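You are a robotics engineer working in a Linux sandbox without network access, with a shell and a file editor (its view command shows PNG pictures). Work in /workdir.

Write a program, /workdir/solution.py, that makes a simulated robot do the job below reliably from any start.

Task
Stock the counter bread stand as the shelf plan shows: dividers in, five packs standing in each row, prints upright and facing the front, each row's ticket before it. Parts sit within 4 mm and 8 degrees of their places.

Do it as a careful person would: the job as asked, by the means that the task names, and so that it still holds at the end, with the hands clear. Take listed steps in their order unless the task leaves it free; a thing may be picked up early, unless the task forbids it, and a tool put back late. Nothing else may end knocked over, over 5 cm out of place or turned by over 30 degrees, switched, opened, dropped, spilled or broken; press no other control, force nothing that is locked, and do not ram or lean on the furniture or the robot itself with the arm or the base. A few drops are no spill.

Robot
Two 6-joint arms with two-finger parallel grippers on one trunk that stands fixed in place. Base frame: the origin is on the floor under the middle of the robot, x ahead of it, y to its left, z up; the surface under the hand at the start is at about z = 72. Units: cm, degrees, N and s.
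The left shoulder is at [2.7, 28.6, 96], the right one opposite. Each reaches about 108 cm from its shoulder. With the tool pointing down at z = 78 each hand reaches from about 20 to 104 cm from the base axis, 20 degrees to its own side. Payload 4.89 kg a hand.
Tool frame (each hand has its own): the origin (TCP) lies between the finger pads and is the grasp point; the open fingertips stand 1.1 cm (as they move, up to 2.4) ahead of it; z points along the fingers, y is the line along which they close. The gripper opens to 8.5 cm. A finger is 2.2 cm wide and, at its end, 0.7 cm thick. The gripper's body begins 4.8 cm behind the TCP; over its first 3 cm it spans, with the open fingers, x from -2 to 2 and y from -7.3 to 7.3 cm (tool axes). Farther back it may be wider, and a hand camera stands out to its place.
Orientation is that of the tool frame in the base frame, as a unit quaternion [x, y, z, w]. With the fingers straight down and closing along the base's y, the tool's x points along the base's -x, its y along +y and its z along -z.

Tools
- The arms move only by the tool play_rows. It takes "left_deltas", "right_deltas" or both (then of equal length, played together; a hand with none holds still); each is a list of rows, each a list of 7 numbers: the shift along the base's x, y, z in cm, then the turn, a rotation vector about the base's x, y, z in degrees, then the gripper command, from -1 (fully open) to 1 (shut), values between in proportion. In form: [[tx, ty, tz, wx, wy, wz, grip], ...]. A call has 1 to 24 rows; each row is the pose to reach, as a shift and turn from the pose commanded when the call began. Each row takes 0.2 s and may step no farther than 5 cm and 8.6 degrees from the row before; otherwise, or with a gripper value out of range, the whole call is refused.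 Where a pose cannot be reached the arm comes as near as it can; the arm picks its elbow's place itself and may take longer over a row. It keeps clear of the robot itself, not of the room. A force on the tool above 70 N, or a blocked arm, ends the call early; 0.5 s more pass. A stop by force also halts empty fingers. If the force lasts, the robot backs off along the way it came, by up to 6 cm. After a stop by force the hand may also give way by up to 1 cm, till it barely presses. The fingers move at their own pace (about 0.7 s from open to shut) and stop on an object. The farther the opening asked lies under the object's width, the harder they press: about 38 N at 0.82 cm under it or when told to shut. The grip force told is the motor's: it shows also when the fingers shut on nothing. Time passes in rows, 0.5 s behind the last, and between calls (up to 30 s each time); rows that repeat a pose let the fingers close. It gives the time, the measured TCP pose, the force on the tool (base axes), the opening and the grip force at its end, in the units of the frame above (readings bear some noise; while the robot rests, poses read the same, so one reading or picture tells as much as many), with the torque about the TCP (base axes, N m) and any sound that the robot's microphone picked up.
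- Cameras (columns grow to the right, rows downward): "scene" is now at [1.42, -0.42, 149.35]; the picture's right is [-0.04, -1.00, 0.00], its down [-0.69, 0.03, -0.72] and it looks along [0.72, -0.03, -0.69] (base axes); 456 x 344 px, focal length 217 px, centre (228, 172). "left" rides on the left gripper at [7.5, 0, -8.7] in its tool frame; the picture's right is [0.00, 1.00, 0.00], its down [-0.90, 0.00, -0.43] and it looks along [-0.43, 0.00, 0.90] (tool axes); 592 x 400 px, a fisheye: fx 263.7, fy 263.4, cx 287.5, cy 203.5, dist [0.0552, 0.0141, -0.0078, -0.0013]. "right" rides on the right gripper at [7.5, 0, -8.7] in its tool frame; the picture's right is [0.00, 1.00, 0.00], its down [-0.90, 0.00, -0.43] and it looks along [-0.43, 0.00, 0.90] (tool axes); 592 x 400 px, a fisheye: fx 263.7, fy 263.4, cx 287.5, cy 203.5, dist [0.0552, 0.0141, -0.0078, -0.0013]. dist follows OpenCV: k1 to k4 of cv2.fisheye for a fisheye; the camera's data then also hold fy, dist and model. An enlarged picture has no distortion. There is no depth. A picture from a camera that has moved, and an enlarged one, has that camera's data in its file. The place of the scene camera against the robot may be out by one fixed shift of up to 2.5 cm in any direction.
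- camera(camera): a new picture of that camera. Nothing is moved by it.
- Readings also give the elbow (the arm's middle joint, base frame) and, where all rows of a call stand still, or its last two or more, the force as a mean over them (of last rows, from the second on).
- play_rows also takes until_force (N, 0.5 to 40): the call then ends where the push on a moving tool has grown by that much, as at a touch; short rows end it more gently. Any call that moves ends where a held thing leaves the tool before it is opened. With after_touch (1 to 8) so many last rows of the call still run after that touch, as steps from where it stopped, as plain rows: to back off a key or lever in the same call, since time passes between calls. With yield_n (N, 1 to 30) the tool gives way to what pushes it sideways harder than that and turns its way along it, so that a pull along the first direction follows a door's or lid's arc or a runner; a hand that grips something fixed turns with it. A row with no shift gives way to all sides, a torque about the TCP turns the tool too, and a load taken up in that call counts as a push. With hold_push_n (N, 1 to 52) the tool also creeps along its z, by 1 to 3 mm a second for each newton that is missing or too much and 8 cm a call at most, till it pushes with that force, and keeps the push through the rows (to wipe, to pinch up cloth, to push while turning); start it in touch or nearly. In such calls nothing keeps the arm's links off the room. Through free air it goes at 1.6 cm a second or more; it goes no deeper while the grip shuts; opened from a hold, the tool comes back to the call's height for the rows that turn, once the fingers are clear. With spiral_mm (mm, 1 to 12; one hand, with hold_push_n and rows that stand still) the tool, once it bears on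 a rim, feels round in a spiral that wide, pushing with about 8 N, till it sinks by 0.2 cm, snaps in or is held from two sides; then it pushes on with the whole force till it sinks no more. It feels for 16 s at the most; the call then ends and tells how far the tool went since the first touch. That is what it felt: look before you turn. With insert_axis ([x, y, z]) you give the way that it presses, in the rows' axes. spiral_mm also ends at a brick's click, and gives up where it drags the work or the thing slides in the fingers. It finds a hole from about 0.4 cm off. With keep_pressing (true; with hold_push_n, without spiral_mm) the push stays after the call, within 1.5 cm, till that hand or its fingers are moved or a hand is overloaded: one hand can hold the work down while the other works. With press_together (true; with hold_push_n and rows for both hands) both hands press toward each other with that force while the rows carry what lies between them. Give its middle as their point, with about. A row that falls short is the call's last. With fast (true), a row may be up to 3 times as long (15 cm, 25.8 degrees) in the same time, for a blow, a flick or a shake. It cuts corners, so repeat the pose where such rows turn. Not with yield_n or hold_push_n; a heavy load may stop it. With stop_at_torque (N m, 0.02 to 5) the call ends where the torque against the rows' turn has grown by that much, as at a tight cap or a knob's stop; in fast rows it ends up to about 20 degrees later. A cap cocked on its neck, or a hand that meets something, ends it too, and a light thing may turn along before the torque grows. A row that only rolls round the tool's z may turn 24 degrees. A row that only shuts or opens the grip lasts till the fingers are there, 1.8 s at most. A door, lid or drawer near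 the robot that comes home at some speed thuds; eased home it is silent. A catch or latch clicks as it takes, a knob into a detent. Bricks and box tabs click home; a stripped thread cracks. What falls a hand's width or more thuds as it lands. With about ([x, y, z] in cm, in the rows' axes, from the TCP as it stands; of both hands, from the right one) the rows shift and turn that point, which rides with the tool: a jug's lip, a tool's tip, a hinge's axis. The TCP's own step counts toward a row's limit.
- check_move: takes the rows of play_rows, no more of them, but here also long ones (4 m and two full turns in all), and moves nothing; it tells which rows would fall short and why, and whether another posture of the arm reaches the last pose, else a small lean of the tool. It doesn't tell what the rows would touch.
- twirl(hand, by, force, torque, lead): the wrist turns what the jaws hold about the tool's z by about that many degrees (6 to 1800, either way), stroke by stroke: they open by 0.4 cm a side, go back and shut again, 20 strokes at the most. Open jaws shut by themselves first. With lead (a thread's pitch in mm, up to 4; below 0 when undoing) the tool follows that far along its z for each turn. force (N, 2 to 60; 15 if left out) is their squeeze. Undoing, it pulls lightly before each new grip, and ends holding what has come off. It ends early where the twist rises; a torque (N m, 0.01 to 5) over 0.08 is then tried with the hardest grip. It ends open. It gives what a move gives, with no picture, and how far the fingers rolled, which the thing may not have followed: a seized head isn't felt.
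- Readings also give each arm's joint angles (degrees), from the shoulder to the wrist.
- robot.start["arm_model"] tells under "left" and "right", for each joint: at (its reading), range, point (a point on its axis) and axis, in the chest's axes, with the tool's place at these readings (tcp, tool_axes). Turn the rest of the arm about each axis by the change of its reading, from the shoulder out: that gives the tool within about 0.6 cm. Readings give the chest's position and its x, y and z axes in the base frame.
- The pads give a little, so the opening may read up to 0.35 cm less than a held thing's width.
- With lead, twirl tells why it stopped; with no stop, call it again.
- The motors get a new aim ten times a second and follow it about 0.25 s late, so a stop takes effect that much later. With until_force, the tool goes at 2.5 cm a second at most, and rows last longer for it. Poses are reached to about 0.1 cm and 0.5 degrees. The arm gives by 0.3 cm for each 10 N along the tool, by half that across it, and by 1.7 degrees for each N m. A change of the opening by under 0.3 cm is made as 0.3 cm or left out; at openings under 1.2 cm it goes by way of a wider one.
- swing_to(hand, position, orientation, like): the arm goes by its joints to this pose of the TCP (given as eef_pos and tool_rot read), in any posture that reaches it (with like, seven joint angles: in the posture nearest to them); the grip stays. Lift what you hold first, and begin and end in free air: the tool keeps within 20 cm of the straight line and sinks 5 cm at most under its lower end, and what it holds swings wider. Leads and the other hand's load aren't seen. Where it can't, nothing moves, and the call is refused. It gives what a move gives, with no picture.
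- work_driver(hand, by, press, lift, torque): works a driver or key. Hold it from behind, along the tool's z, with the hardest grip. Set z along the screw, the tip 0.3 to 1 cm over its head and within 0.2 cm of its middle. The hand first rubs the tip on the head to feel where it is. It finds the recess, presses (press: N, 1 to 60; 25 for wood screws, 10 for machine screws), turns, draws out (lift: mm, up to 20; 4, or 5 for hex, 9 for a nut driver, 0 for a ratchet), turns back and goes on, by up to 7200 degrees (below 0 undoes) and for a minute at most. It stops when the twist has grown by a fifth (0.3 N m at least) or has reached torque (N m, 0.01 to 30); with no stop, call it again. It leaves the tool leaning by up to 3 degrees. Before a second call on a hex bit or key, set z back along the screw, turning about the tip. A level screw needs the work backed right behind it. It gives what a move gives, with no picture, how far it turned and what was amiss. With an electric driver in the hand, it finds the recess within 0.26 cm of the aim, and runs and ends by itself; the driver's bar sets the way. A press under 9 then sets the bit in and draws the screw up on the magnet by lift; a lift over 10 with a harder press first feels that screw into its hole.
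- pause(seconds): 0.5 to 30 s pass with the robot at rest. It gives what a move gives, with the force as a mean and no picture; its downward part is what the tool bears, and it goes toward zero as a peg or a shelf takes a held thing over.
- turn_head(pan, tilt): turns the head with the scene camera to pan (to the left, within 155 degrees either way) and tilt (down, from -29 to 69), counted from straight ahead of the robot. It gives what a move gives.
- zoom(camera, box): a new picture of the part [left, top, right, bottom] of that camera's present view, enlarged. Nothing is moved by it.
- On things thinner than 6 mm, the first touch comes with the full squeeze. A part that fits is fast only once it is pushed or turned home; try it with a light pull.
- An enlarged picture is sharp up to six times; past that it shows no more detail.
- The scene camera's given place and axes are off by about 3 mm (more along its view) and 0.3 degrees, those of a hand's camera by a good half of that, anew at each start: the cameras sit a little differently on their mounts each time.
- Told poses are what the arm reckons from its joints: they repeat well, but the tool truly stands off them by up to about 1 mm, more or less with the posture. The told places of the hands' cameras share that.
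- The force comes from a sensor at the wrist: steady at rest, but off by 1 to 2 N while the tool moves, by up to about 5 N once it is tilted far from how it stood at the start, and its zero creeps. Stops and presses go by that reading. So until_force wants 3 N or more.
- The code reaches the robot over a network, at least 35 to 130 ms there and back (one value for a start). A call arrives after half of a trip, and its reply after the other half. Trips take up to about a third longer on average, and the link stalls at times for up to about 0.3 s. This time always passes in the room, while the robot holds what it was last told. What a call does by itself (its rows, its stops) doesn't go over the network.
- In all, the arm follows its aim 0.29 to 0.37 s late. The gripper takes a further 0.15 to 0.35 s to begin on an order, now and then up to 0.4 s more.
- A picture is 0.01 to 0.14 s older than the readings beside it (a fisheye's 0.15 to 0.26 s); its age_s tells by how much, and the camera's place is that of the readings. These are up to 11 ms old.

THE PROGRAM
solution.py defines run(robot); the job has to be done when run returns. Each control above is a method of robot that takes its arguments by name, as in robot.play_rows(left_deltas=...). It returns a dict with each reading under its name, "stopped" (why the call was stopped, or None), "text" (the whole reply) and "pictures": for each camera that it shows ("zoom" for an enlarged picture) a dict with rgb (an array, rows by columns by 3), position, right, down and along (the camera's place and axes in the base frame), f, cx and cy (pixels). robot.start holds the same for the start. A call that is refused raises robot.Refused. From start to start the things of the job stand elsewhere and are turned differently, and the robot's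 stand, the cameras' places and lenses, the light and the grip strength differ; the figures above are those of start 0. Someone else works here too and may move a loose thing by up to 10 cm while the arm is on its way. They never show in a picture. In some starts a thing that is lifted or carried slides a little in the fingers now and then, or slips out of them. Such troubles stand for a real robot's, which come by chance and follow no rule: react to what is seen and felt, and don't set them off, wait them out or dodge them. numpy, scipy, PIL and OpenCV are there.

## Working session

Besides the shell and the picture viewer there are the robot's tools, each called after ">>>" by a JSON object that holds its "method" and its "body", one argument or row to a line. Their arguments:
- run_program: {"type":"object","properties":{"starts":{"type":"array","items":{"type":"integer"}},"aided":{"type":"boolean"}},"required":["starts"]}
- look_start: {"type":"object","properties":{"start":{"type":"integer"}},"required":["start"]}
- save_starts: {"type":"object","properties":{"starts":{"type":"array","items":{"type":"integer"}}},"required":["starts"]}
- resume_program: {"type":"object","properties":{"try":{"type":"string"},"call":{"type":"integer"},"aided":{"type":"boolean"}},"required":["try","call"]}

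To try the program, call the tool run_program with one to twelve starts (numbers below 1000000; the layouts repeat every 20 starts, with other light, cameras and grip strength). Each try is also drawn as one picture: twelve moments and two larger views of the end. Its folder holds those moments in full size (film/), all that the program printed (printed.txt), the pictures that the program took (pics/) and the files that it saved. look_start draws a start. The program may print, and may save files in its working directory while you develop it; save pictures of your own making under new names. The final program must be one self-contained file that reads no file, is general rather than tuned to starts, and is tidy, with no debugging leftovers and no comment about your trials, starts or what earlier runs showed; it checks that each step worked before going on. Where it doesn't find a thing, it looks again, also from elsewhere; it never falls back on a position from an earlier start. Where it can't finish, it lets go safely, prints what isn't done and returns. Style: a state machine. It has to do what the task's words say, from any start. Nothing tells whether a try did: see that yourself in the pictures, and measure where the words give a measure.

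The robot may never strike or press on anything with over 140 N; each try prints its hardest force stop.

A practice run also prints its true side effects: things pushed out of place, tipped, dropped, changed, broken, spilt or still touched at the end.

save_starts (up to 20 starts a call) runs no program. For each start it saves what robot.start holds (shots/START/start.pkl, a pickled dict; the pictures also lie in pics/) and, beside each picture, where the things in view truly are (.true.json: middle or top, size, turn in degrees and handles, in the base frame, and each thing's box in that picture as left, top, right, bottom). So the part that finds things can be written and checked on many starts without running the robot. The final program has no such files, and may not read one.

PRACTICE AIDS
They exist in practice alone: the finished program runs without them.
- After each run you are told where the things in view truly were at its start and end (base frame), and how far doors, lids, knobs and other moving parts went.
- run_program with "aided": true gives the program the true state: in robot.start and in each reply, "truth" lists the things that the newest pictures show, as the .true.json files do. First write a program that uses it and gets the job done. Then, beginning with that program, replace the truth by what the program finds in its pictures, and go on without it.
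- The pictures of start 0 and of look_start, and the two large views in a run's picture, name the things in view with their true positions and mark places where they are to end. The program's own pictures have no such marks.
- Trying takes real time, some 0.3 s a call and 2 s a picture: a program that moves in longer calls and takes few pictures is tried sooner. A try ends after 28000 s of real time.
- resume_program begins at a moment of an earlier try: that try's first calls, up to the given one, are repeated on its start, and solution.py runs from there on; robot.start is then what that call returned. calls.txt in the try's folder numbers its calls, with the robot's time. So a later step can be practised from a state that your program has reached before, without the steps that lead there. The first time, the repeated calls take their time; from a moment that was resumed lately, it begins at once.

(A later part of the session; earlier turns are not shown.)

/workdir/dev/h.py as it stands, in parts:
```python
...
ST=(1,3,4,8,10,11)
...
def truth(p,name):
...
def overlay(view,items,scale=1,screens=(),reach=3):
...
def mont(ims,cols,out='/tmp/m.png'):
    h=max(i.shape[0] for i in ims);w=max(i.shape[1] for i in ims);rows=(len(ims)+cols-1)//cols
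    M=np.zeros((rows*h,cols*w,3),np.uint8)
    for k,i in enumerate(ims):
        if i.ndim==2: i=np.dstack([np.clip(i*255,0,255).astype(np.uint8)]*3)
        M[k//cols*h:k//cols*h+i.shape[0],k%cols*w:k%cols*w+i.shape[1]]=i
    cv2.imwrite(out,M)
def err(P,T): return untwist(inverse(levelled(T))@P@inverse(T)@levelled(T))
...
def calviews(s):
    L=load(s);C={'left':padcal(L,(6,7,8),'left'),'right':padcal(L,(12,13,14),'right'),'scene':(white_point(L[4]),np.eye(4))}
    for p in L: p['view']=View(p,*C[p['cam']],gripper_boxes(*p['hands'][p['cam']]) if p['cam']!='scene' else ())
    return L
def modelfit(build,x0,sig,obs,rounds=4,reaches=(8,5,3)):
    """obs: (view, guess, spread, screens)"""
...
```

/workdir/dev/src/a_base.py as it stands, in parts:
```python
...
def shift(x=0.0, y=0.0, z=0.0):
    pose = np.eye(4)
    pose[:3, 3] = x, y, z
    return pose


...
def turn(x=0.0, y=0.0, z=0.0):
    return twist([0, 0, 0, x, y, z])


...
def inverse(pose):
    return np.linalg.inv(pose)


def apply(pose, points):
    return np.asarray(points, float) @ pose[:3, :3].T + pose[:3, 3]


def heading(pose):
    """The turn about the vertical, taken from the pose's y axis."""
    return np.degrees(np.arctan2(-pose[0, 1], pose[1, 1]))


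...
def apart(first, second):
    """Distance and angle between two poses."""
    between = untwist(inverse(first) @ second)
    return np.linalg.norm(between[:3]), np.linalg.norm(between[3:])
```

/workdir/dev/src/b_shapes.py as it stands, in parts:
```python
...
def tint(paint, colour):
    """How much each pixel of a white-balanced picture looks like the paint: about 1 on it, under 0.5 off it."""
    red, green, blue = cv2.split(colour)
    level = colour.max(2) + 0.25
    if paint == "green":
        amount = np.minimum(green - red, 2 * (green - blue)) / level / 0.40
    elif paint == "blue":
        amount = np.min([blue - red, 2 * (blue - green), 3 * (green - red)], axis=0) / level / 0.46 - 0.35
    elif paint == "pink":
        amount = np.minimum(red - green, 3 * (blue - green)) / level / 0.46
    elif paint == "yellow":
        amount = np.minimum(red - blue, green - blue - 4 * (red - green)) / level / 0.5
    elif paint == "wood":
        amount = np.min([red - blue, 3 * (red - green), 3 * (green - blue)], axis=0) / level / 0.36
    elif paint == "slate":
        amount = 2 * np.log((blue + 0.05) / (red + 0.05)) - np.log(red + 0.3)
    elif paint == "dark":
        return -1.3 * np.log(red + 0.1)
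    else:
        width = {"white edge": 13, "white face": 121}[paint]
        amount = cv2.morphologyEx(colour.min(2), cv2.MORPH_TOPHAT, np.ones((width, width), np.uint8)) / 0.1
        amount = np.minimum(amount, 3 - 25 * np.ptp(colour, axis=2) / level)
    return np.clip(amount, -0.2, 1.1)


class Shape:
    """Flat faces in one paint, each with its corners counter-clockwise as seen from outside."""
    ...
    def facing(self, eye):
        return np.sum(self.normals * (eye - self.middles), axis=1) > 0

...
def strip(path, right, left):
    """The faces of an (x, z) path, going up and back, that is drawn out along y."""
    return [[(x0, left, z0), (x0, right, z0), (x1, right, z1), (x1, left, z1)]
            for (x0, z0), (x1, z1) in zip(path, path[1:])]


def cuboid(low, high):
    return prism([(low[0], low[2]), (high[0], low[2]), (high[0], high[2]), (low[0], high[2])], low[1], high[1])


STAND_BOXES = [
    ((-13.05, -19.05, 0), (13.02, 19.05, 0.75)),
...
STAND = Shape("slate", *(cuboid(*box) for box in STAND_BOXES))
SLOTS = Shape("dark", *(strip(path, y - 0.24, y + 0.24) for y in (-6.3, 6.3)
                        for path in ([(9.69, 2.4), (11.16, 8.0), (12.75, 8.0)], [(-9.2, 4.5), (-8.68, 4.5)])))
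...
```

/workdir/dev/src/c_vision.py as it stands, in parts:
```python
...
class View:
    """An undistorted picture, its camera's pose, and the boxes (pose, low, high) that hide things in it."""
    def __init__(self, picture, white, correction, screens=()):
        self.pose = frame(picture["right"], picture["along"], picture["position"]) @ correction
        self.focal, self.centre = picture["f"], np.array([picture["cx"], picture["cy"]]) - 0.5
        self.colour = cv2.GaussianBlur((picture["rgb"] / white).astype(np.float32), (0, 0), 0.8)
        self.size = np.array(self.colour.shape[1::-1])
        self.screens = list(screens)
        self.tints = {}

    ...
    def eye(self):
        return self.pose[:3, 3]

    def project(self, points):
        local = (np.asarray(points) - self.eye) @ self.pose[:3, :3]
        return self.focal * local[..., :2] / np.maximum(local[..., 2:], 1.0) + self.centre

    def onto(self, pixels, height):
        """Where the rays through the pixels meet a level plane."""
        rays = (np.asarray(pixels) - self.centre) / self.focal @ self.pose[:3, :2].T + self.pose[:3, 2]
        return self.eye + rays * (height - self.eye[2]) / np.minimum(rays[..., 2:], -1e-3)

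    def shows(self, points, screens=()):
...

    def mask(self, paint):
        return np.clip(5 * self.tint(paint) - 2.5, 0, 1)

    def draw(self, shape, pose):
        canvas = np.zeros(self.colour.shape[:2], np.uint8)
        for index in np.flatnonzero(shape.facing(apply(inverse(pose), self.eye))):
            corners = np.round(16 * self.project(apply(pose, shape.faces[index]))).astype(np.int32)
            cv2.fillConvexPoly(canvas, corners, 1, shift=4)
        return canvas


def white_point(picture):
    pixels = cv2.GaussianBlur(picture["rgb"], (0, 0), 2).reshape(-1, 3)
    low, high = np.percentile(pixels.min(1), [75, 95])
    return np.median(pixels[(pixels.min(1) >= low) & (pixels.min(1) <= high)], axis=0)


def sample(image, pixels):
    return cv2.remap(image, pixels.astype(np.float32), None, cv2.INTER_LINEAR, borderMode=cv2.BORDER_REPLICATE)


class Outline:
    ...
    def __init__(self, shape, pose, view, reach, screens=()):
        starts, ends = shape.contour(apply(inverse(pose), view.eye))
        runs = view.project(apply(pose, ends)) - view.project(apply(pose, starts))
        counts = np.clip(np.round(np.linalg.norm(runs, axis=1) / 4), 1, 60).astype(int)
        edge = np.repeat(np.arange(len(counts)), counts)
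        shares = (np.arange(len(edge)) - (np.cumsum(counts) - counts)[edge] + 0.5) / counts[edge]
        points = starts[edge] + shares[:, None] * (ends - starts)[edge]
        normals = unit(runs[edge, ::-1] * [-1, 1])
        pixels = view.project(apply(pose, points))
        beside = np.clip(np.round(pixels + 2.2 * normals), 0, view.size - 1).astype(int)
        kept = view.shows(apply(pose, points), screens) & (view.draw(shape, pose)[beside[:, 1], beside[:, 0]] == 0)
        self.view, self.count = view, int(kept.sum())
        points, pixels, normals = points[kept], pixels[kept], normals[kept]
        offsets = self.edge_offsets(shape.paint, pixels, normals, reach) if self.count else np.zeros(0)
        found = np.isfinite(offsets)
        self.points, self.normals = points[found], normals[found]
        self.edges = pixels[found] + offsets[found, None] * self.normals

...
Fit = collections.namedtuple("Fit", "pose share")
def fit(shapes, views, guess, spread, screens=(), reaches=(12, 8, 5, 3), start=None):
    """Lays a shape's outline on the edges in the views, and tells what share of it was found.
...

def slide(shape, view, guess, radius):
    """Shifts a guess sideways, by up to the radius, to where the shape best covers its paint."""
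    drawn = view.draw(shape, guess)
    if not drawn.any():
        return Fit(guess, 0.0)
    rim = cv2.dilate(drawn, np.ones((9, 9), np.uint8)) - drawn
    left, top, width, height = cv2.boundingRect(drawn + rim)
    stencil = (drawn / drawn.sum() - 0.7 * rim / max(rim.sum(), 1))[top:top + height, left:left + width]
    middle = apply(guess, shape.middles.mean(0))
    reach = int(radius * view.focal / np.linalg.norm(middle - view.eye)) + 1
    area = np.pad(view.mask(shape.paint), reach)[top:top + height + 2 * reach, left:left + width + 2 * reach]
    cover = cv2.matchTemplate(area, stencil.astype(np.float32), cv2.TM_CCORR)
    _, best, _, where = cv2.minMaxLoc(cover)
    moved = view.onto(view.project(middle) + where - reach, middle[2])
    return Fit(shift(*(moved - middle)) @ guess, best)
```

View /tmp/m1.png

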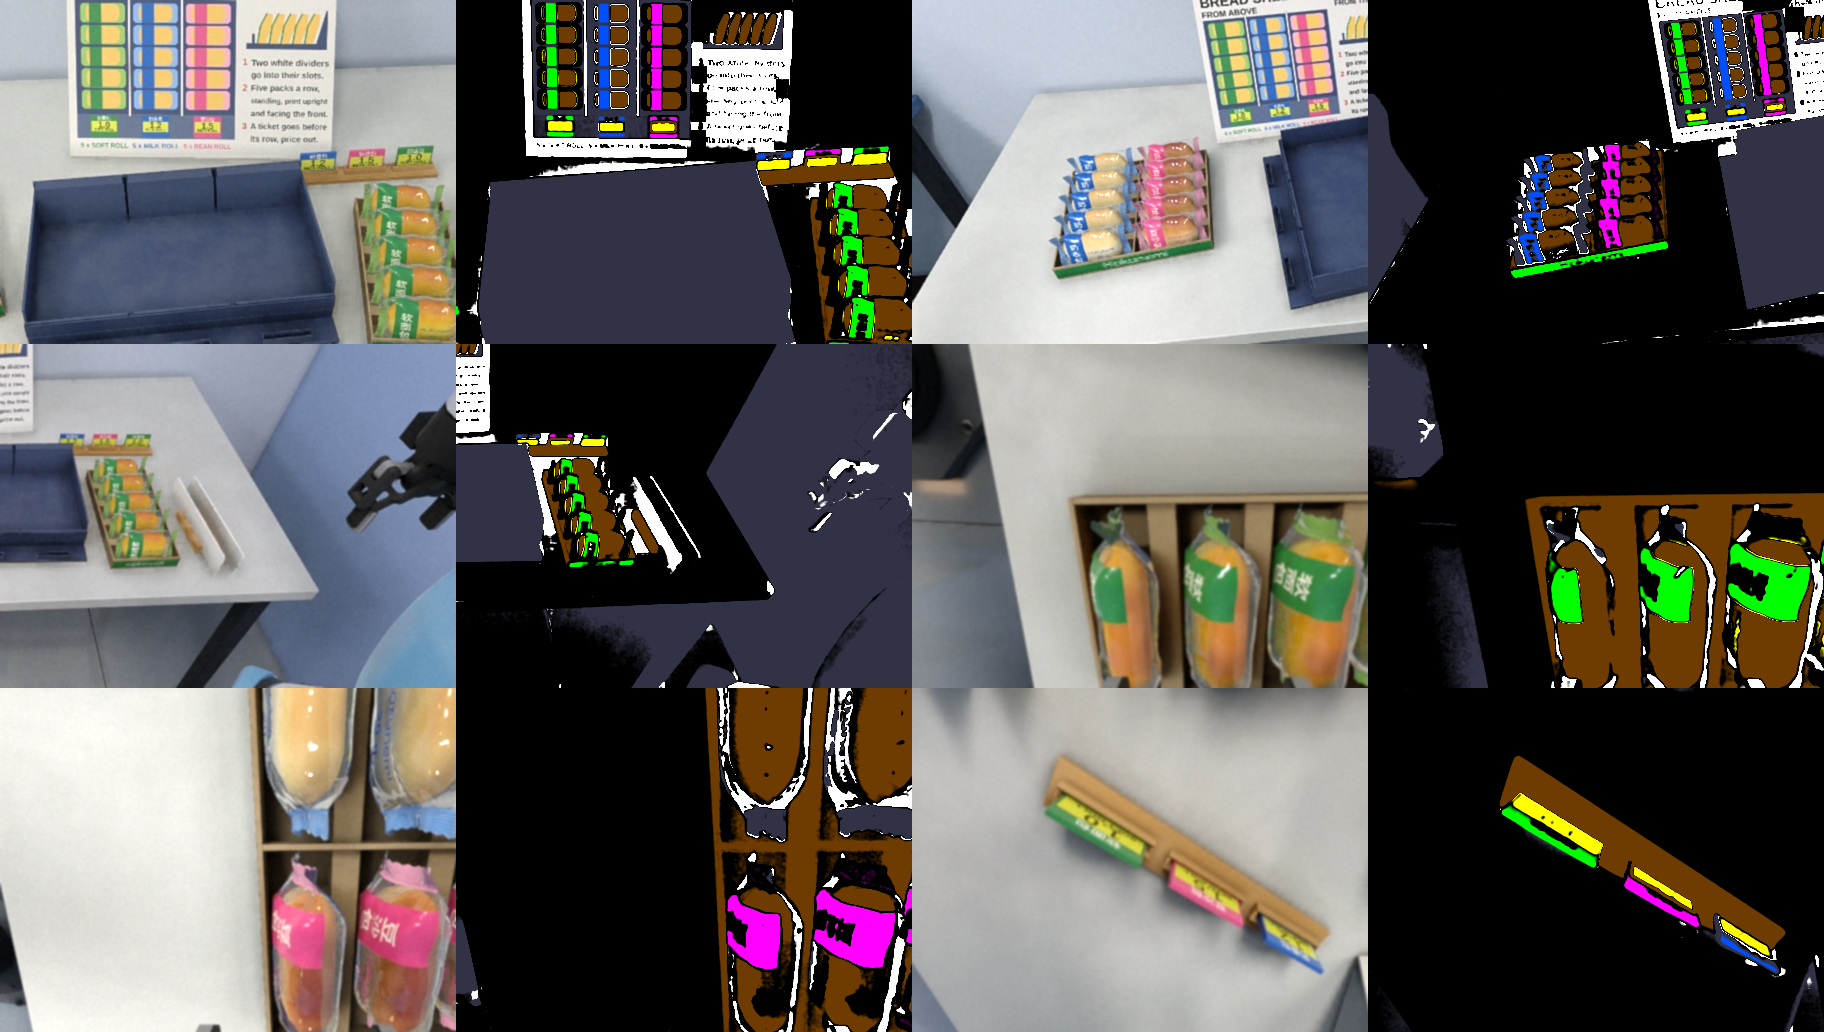

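```bash
cd /workdir/dev && cat >> h.py <<'E'
def scenecal(L):
    T=truth(L[6],'stand')[0];S=fit([STAND,SLOTS],[L[i]['view'] for i in (6,7,8,12,13,14)],T,[.5,.5,0,0,0,1]).pose
    V=[L[i]['view'] for i in range(1,6)]
    f=fit([STAND],V,slide(STAND,V[0],S,4).pose,[1.5,1.5,1.5,0,0,.3],reaches=(16,10,5,3))
    for i in range(6): L[i]['view'].pose=S@inverse(f.pose)@L[i]['view'].pose
    return S,f
E
cat > t7.py <<'E'
exec(open('/workdir/dev/h.py').read())
for s in ST:
    L=calviews(s);S,f=scenecal(L);print(s,(f.pose-S)[:3,3],err(f.pose,S)[5].round(2),round(f.share,2))
L=calviews(8);S,f=scenecal(L);a,b=L[4]['view'],L[3]['view']
print(a.onto([[71,156],[330,159]],72.2))
for z in (92,94,96,98,100): q=b.onto([[66,176],[337,178]],z);print(q.ravel(),np.linalg.norm(q[0]-q[1]))
mont([cv2.resize(overlay(v,[]),None,fx=2,fy=2) for v in (a,b)]+[overlay(L[17]['view'],[]),overlay(calviews(1)[8]['view'],[])],2)
E
python t7.py
```

```text
1 [-0.12  0.09  0.58] 0.04 0.89
3 [-0.23  0.33 -1.12] -0.28 0.98
4 [-0.58 -1.33 -0.15] -0.09 0.99
8 [-1.58 -0.31  0.14] 0.39 0.98
10 [ 1.02 -0.53  0.67] -0.24 0.99
11 [ 1.7  -0.44  0.22] -0.1 0.98
[[ 97.81  18.07  72.2 ]
 [ 94.26 -23.61  72.2 ]]
[125.92  18.89  92.   122.   -28.03  92.  ] 47.076583215559005
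[121.7   18.24  94.   117.91 -27.06  94.  ] 45.45387259366513
[117.48  17.59  96.   113.83 -26.08  96.  ] 43.83116197177126
[113.26  16.95  98.   109.74 -25.11  98.  ] 42.20845134987738
[109.03  16.3  100.   105.65 -24.14 100.  ] 40.58574072798352
```

View /tmp/m.png

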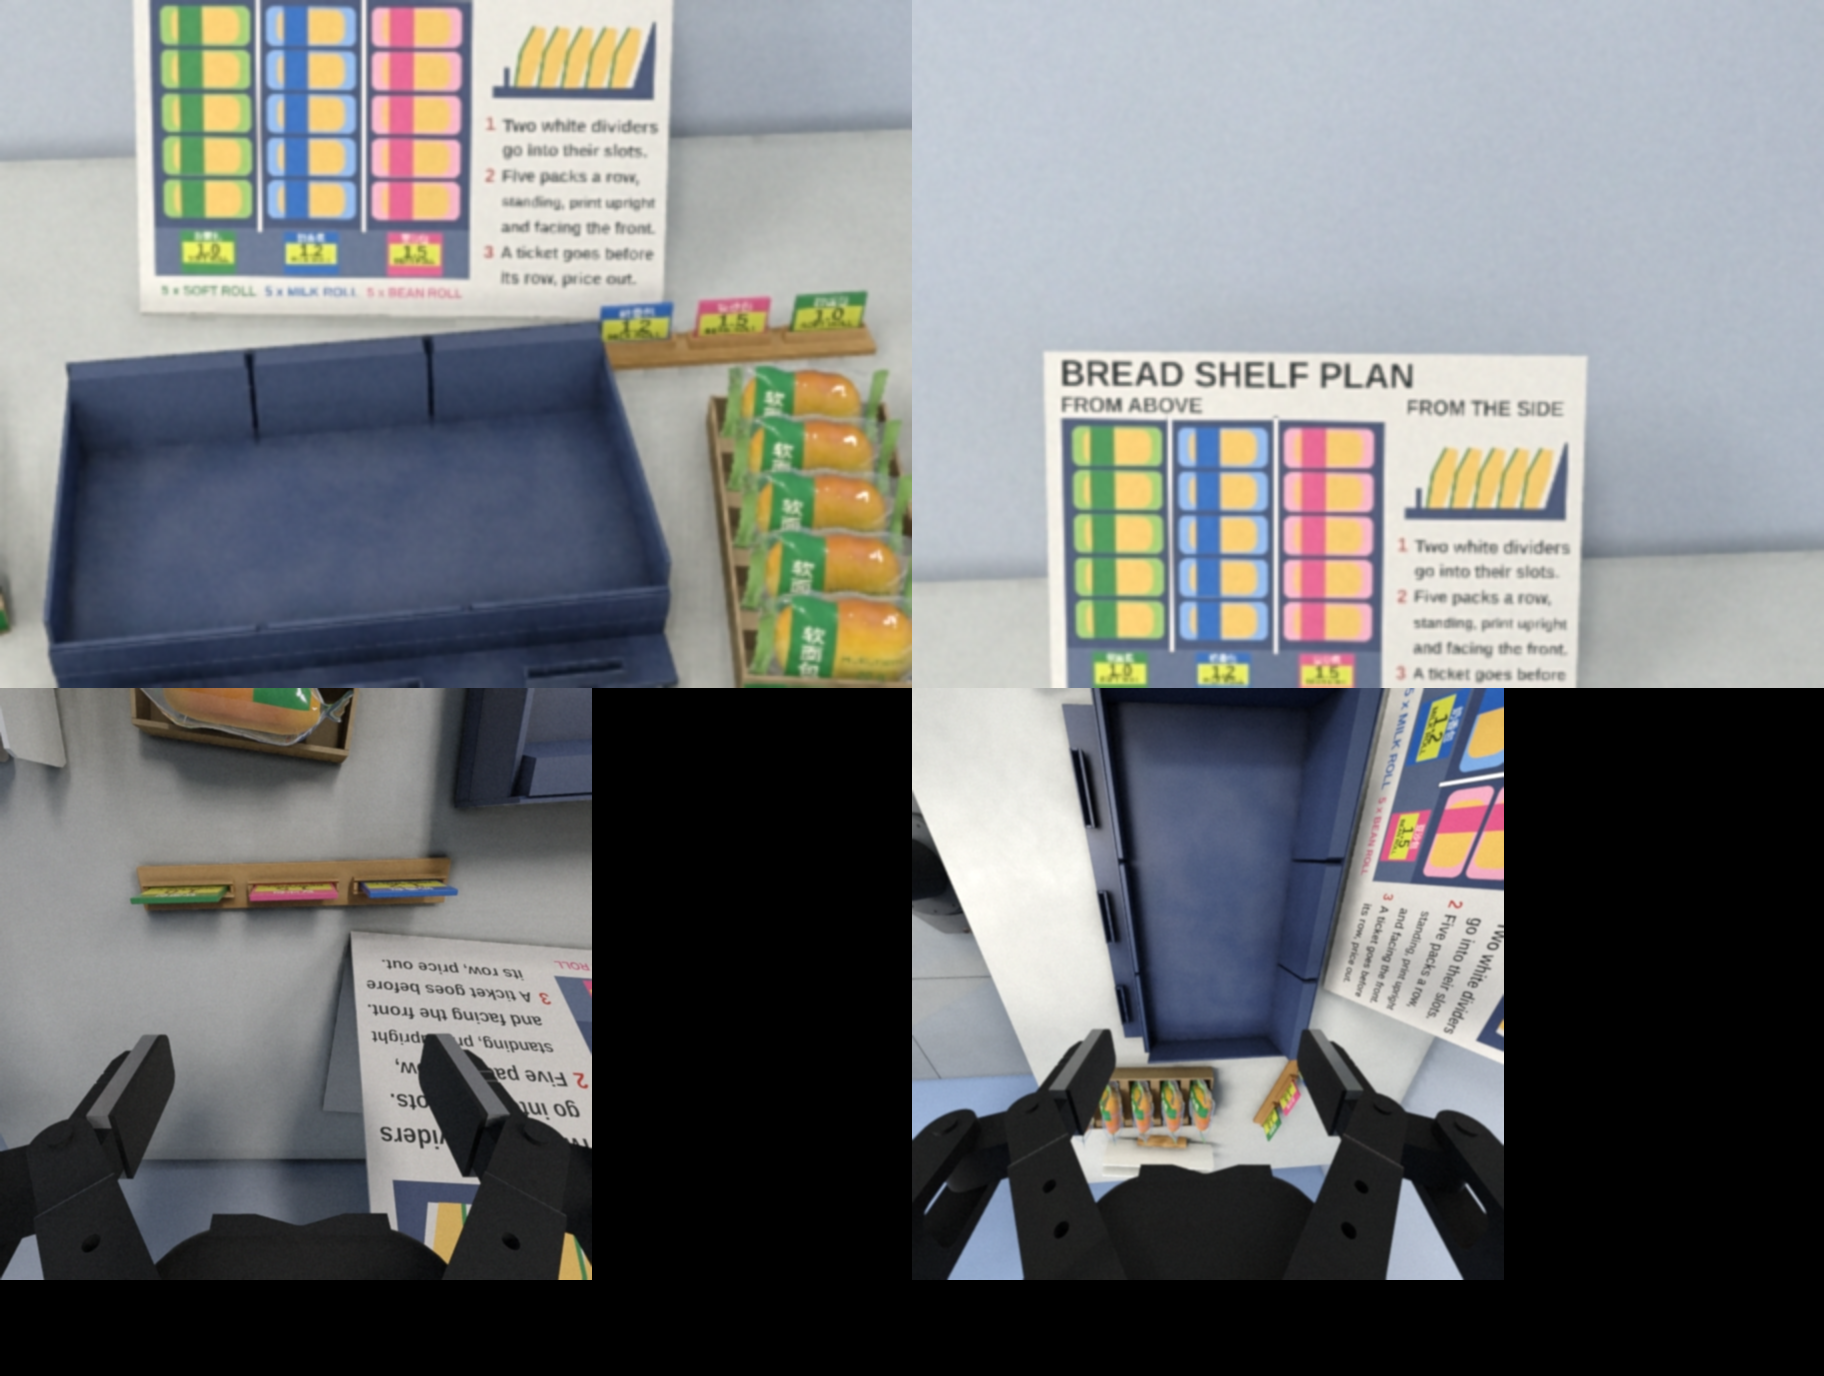

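```bash
cd /workdir/dev && cat > t7.py <<'E'
exec(open('/workdir/dev/h.py').read())
L=calviews(8);S,f=scenecal(L);a,b=L[4]['view'],L[3]['view']
C=shift(96.03,-2.77,72.1)@turn(z=-4.87)@turn(y=29)
def onc(v,px,C):
    e=apply(inverse(C),v.eye);q=apply(inverse(C),v.onto(np.array(px)/2,72));return (e+(q-e)*(e[0]/(e[0]-q[:,:1])))[:,1:].ravel()
print(onc(a,[[155,275],[469,278],[181,217],[205,217],[286,217],[309,217],[391,219],[414,219],[183,241],[235,265],[286,242],[338,266],[389,243],[441,267]],C))
print(onc(b,[[150,418],[473,422],[177,426],[132,352],[675,356]],C))
def plate(r,l,b,t,x=0): return strip([(x,b),(x,t)],r,l)
obs=[]
for s in ST:
    L=calviews(s);scenecal(L)
    for n,c in (('soft roll ticket','green'),):
        T=truth(L[17],n)[0]
        for i in (17,4,5,13): obs.append((L[i]['view'],T,np.array([.1,.1,.05,.3,.5,.5]),()))
def build(x):
    w,b,t,rx,ry,rz,sx,sy,sz=x
    return [Shape('yellow',*(plate(y-w,y+w,b,t,-.2) for y in (0,7.6,15.2))),Shape('wood',cuboid((-rx,7.6-ry,-3),(rx,7.6+ry,rz-3)))]
x,out=modelfit(build,[2.5,-1.3,.8,1.6,11.2,.8,0,0,0],[.5]*9,obs,3)
ims=[]
for i in (0,12,13):
    v=obs[i][0];q=(v.project(apply(out[i].pose,[0,7.6,0]))*3).astype(int)
    ims.append(overlay(v,[(s,out[i].pose) for s in build(x)],3)[max(0,q[1]-200):q[1]+200,max(0,q[0]-450):q[0]+450])
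obs=[]
for s in ST:
    L=calviews(s);scenecal(L);D=truth(L[16],'divider');T=D[0].copy();T[:3,3]=(D[0]+D[1])[:3,3]/2
    for i in (16,5): obs.append((L[i]['view'],T,np.array([.1,.1,.05,.3,.3,.5]),[(d,(-10.9,-.25,-2.5),(10.9,.25,2.6)) for d in D]))
build=lambda x:[Shape('wood',cuboid((-x[0],-x[1],-3.3),(x[0],x[1],x[2]-3.3)),*(cuboid((-x[3],y-x[4],-3.3),(x[3],y+x[4],x[5]-3.3)) for y in (-1.8,1.8)))]
x,out=modelfit(build,[5,2.9,.8,4.9,.5,2],[.5]*6,obs,3)
for i in (0,6,7):
    v=obs[i][0];q=(v.project(apply(out[i].pose,[0,0,-2]))*3).astype(int)
    ims.append(overlay(v,[(s,out[i].pose) for s in build(x)],3,obs[i][3])[max(0,q[1]-200):q[1]+200,max(0,q[0]-450):q[0]+450])
mont(ims,2)
E
python t7.py
```

```text
[19.79  3.13 -5.5   3.17 17.59  7.86 15.66  7.88  9.17  7.95  7.33  7.97  0.78  7.88 -1.06  7.9  17.47  5.92 13.32  4.02  9.19  5.93  5.03  4.03  0.94  5.94 -3.24  4.04]
[ 19.63  25.11  -5.55  25.01  17.53  24.51  20.89  30.11 -21.03  30.13]
0 [ 2.56 -1.17  0.97  1.59 11.38  0.72 -0.   -0.   -0.  ] med 0.6 share 0.73
1 [ 2.59 -1.12  1.    1.59 11.45  0.67  0.    0.    0.  ] med 0.39 share 0.77
2 [ 2.59 -1.09  1.    1.59 11.48  0.63  0.    0.    0.  ] med 0.37 share 0.77
sd [0.02 0.03 0.03 0.01 0.02 0.04 0.5  0.5  0.5 ]
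0 [4.96 2.99 1.1  4.94 0.71 2.03] med 0.52 share 0.71
1 [4.97 3.   1.41 4.97 0.92 1.99] med 0.42 share 0.71
2 [4.97 2.99 1.88 4.97 1.07 1.98] med 0.38 share 0.73
sd [0.04 0.03 0.2  0.04 0.07 0.13]
```

View /tmp/m.png

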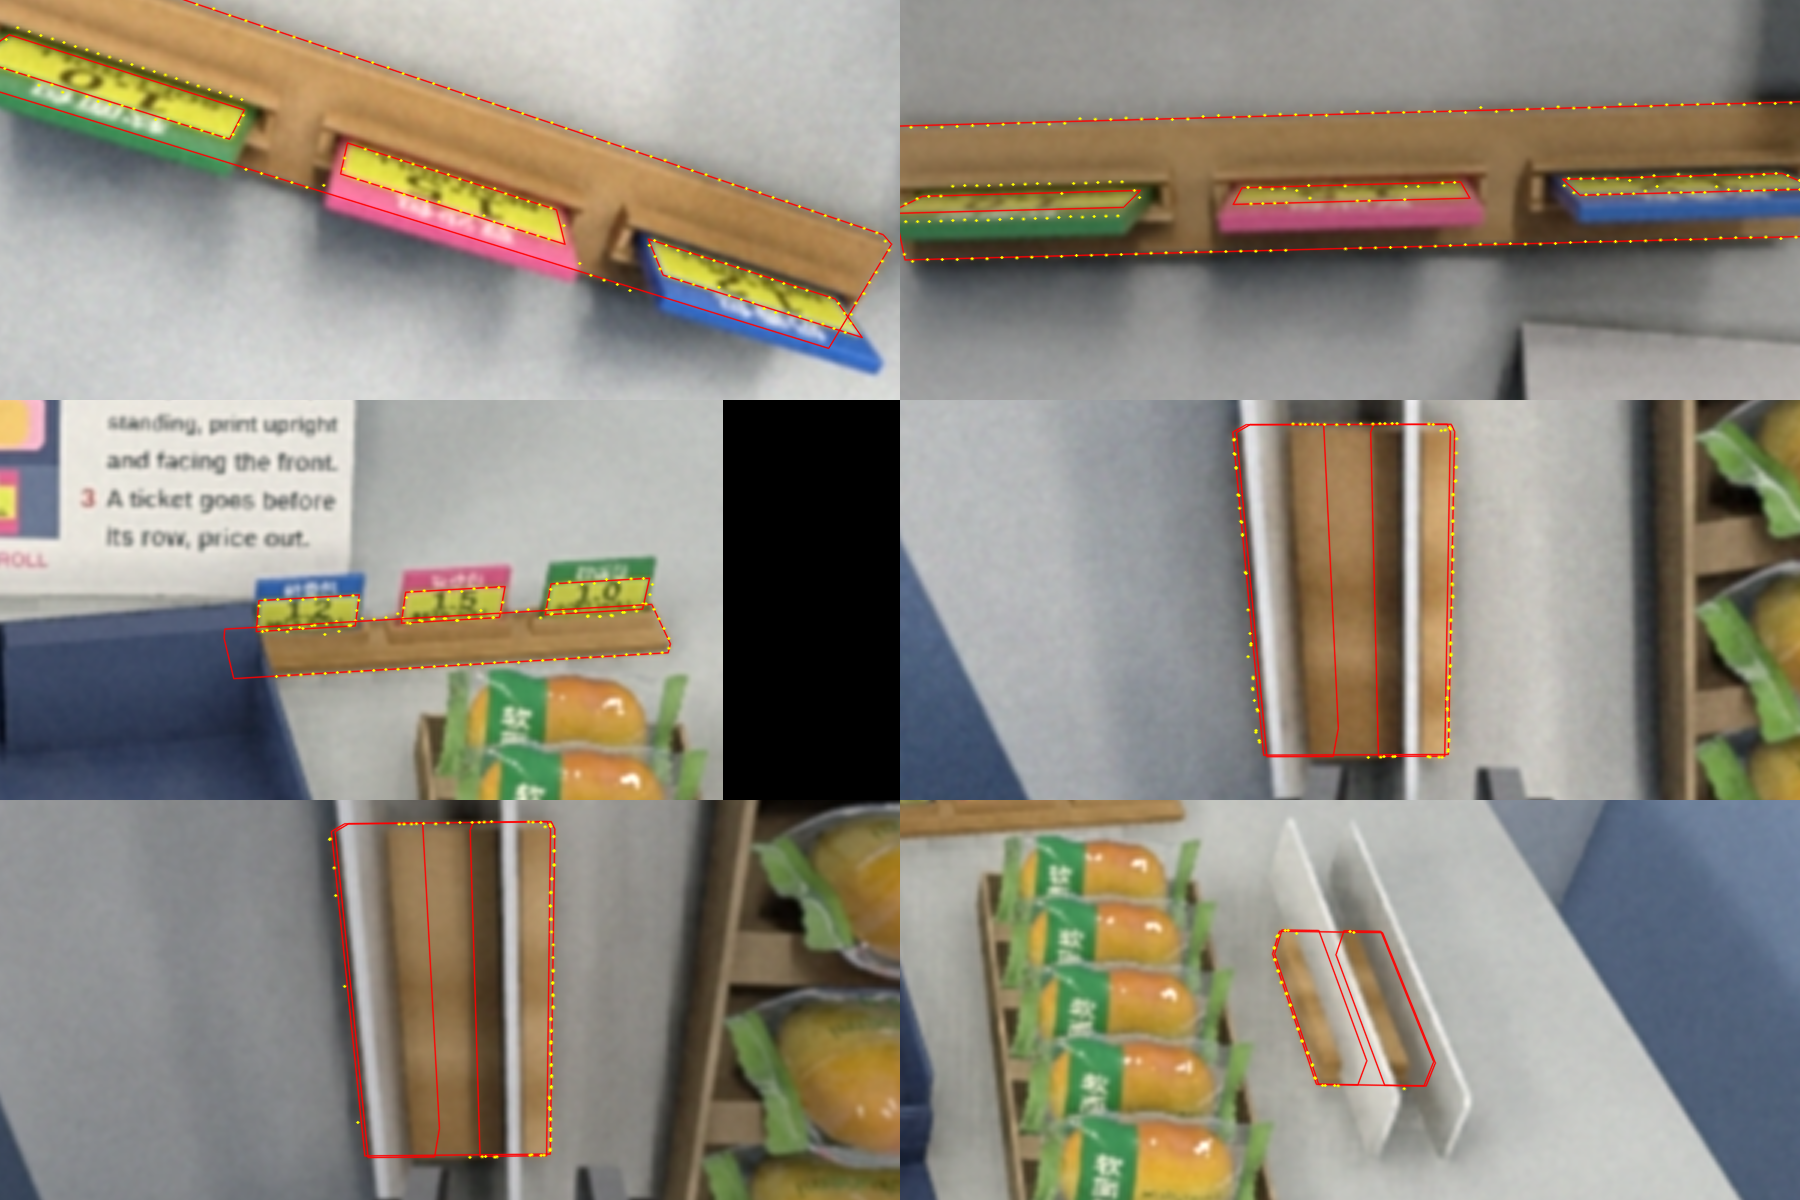

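```bash
cd /workdir/dev && python - <<'E'
s=open('src/b_shapes.py').read()
s=s.replace('''    red, green, blue = cv2.split(colour)
''','''    if isinstance(paint, tuple):
        return np.max([tint(each, colour) for each in paint], axis=0)
    red, green, blue = cv2.split(colour)
''')
s=s.replace('''STAND_BOXES = [''','''def plate(right, left, bottom, top, x=0.0):
    """One upright face that looks to the front."""
    return strip([(x, bottom), (x, top)], right, left)


def band():
    """The printed band round the front half of a pack."""
    angles = np.radians(np.linspace(-90, 90, 11))
    out, up = np.abs(np.cos(angles)) ** 0.76, np.sign(angles) * np.abs(np.sin(angles)) ** 0.76
    rings = [np.column_stack([-0.07 - depth * out, y + 0.06 * out, height * up])
             for y, depth, height in ((1.0, 1.59, 2.95), (2.35, 1.56, 3.24), (3.76, 1.3, 3.32))]
    return [[left[i], right[i], right[i + 1], left[i + 1]] for right, left in zip(rings, rings[1:]) for i in range(10)]


COLOURS = ("green", "blue", "pink")
ROW_Y = (12.6, 0.0, -12.6)
SLOT_Y = (6.3, -6.3)
FLOOR_Z = 2.4
STAND_BOXES = [''')
s=s.replace("for y in (-6.3, 6.3)","for y in SLOT_Y")
s=s.replace('''PAD = [''','''PLAN_LEAN = turn(y=29.5)
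PLAN_BOX = ((-0.3, -21.0, 0), (1.0, 21.0, 30.2))
PLAN_COLUMNS = (15.4, 7.1, -1.2)
PLAN = [Shape("yellow", *(plate(y - 2.08, y + 2.08, 4.03, 5.93) for y in PLAN_COLUMNS)),
        Shape("slate", plate(-5.5, 19.7, 3.15, 25.05))]
TICKET_RACK = Shape("wood", cuboid((-1.6, -11.48, 0), (1.6, 11.48, 0.7)))
PAD = [''')
open('src/b_shapes.py','w').write(s)
s=open('src/c_vision.py').read()
a=s.index('    def draw(');b=s.index('def white_point')
s=s[:a]+'''    def painted(self, paint, points):
        """The share of the points that look painted."""
        return float(sample(self.mask(paint), self.project(points)[None]).mean())

    def draw(self, shape, pose):
        """The shape as a small black and white picture, and the pixel at its top left."""
        pixels = np.clip(self.project(apply(pose, shape.starts)), -self.size, 2 * self.size)
        corner = np.clip(pixels.min(0), 0, self.size).astype(int) - 6
        canvas = np.zeros((np.clip(pixels.max(0), 0, self.size).astype(int) + 7 - corner)[::-1], np.uint8)
        for index in np.flatnonzero(shape.facing(apply(inverse(pose), self.eye))):
            cv2.fillConvexPoly(canvas, (16 * (pixels[shape.owners == index] - corner)).astype(np.int32), 1, shift=4)
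        return canvas, corner

    def spots(self, paint, height, cell):
        """Places on the counter, one to a cell of that size, where the paint shows at that height."""
        points = self.onto(np.argwhere(self.mask(paint)[::2, ::2] > 0.5)[:, ::-1] * 2, height)
        points = points[on_counter(points)]
        points = points[self.shows(points)]
        _, cells, counts = np.unique(np.round(points[:, :2] / cell), axis=0, return_inverse=True, return_counts=True)
        return [points[cells.ravel() == index].mean(0) for index in np.argsort(-counts) if counts[index] >= 5]


def on_counter(points):
    return (np.abs(points[..., 0] - 80) < 42) & (np.abs(points[..., 1]) < 80)


'''+s[b:]
s=s.replace('''    def mask(self, paint):
        return np.clip(5 * self.tint(paint) - 2.5, 0, 1)
''','''    def mask(self, paint):
        if paint not in self.masks:
            self.masks[paint] = np.clip(5 * self.tint(paint) - 2.5, 0, 1)
        return self.masks[paint]
''').replace("self.tints = {}","self.tints, self.masks = {}, {}")
s=s.replace('''        beside = np.clip(np.round(pixels + 2.2 * normals), 0, view.size - 1).astype(int)
        kept = view.shows(apply(pose, points), screens) & (view.draw(shape, pose)[beside[:, 1], beside[:, 0]] == 0)
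''','''        canvas, corner = view.draw(shape, pose)
        beside = np.clip(np.round(pixels + 2.2 * normals - corner), 0, np.array(canvas.shape[::-1]) - 1).astype(int)
        kept = view.shows(apply(pose, points), screens) & (canvas[beside[:, 1], beside[:, 0]] == 0)
''')
a=s.index('def slide(')
s=s[:a]+'''def slide(shape, view, guess, radius):
    """Shifts a guess sideways, by up to the radius, to where the shape best covers its paint."""
    drawn, corner = view.draw(shape, guess)
    if drawn.sum() < 12:
        return Fit(guess, 0.0)
    rim = cv2.dilate(drawn, np.ones((9, 9), np.uint8)) - drawn
    stencil = (drawn / drawn.sum() - 0.7 * rim / max(rim.sum(), 1)).astype(np.float32)
    middle = apply(guess, shape.middles.mean(0))
    reach = int(radius * view.focal / np.linalg.norm(middle - view.eye)) + 1
    area = cv2.warpAffine(view.mask(shape.paint), np.column_stack([np.eye(2), reach - corner]),
                          (drawn.shape[1] + 2 * reach, drawn.shape[0] + 2 * reach), flags=cv2.INTER_NEAREST)
    _, cover, _, where = cv2.minMaxLoc(cv2.matchTemplate(area, stencil, cv2.TM_CCORR))
    moved = view.onto(view.project(middle) + where - reach, middle[2])
    return Fit(shift(*(moved - middle)) @ guess, cover)


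def search(shapes, view, guesses, radius, spread, tries=12):
    """Fits the shapes from the most promising guesses; the best fit comes first."""
    chosen = []
    for pose, cover in sorted((slide(shapes[0], view, guess, radius) for guess in guesses), key=lambda f: -f.share):
        if cover > 0.25 and len(chosen) < tries and not any(near(pose, other, 1.0, 5) for other in chosen):
            chosen.append(pose)
    return sorted((fit(shapes, [view], pose, spread) for pose in chosen), key=lambda found: -found.share)


def headed_all_ways(spots, posture, step):
    """Guesses that put the origin of a posture at each spot."""
    return [shift(*spot) @ turn(z=angle) @ posture for spot in spots for angle in range(0, 360, step)]


'''
open('src/c_vision.py','w').write(s)
s=open('src/a_base.py').read()
s+='''def near(first, second, distance, angle):
    return bool(np.all(np.array(apart(first, second)) < (distance, angle)))


'''
open('src/a_base.py','w').write(s)
E
cat >> h.py <<'E'
def mosaic(L):
    ref=L[4]['view'];v=View(L[4],np.ones(3),np.eye(4));v.pose=ref.pose;v.centre=ref.centre+[450,220];v.size=np.array([1400,620])
    g=np.stack(np.meshgrid(np.arange(1400),np.arange(620)),-1);v.colour=np.zeros((620,1400,3),np.float32)
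    for i in (0,1,2,5,3,4):
        u=L[i]['view'];q=(g-v.centre)/v.focal*u.focal+u.centre;ok=np.all((q>1)&(q<u.size-2),-1);v.colour[ok]=sample(u.colour,q)[ok]
    return v
E
cat > t8.py <<'E'
exec(open('/workdir/dev/h.py').read())
ims=[]
for s in ST:
    L=calviews(s);S,_=scenecal(L);v=mosaic(L);t=time.time()
    F=search([STAND],v,headed_all_ways(v.spots('slate',75,25),shift(z=-3),15),15,[3,3,0,0,0,8]);t1=time.time()
    print(s,'stand',[(round(f.share,2),int(err(f.pose,S)[5])) for f in F[:5]],err(F[0].pose,S),round(t1-t,1))
    G=[shift(*p)@turn(z=a)@shift(z=-4.3)@PLAN_LEAN@shift(y=-7.1) for p in v.spots('yellow',76.4,8) for a in (-30,-15,0,15,30)]
    P=search(PLAN,v,G,6,[3,3,0,0,0,10]);print('  plan',[(round(f.share,2),f.pose[:2,3].round(1).tolist(),round(heading(f.pose))) for f in P[:5]],round(time.time()-t1,1))
    ims.append(overlay(v,[(STAND,F[0].pose)]+[(x,P[0].pose) for x in PLAN])[60:,250:1150])
mont(ims[:4],2)
E
python t8.py | sed 's/np.float64//g'
```

```text
1 stand [((0.87), 0), ((0.87), 0), ((0.72), -179), ((0.55), -90), ((0.55), -90)] [-0.  0. -0.  0.  0.  0.] 7.7
  plan [((0.83), [102.3, 6.9], 1), ((0.83), [102.3, 6.9], 1), ((0.51), [102.2, 15.3], 2), ((0.5), [102.2, 15.4], 1), ((0.41), [102.2, -1.6], 0)] 0.3
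3 stand [((0.96), 0), ((0.96), 0), ((0.96), 0), ((0.96), 0), ((0.96), 0)] [-0.01 -0.01  0.    0.    0.    0.  ] 5.5
  plan [((0.9), [109.5, 5.7], 2), ((0.56), [109.3, 14.1], 3), ((0.56), [109.3, 14.1], 2), ((0.49), [109.6, -2.8], 1), ((0.47), [109.7, -2.9], 1)] 0.3
4 stand [((0.98), 0), ((0.98), 0), ((0.98), 0), ((0.98), 0), ((0.77), 179)] [-0.    0.01  0.   -0.    0.   -0.01] 6.4
  plan [((0.93), [103.3, 4.3], 5), ((0.93), [103.3, 4.3], 5), ((0.56), [102.6, 12.8], 6), ((0.56), [102.6, 12.8], 6), ((0.49), [104.0, -4.2], 5)] 0.5
8 stand [((0.97), 0), ((0.97), 0), ((0.97), 0), ((0.97), 0), ((0.97), 0)] [ 0.05 -0.    0.    0.    0.    0.  ] 6.5
  plan [((0.92), [96.1, -2.7], -5), ((0.92), [96.1, -2.7], -5), ((0.55), [96.9, 5.9], -5), ((0.55), [96.9, 5.8], -5), ((0.49), [95.3, -11.1], -6)] 0.3
10 stand [((0.98), 0), ((0.98), 0), ((0.98), 0), ((0.98), 0), ((0.98), 0)] [ 0.   -0.   -0.    0.    0.   -0.03] 6.4
  plan [((0.91), [92.2, -15.2], -6), ((0.91), [92.2, -15.2], -6), ((0.55), [93.2, -6.8], -6), ((0.55), [93.2, -6.8], -6), ((0.49), [91.2, -23.7], -7)] 0.4
11 stand [((0.98), 0), ((0.97), 0), ((0.97), 0), ((0.97), 0), ((0.97), 0)] [-0.   -0.    0.    0.    0.   -0.03] 4.1
  plan [((0.89), [97.2, 3.3], 2), ((0.89), [97.2, 3.3], 2), ((0.56), [97.0, 11.8], 3), ((0.56), [96.9, 11.9], 3), ((0.46), [97.6, -5.3], 2)] 0.3
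```

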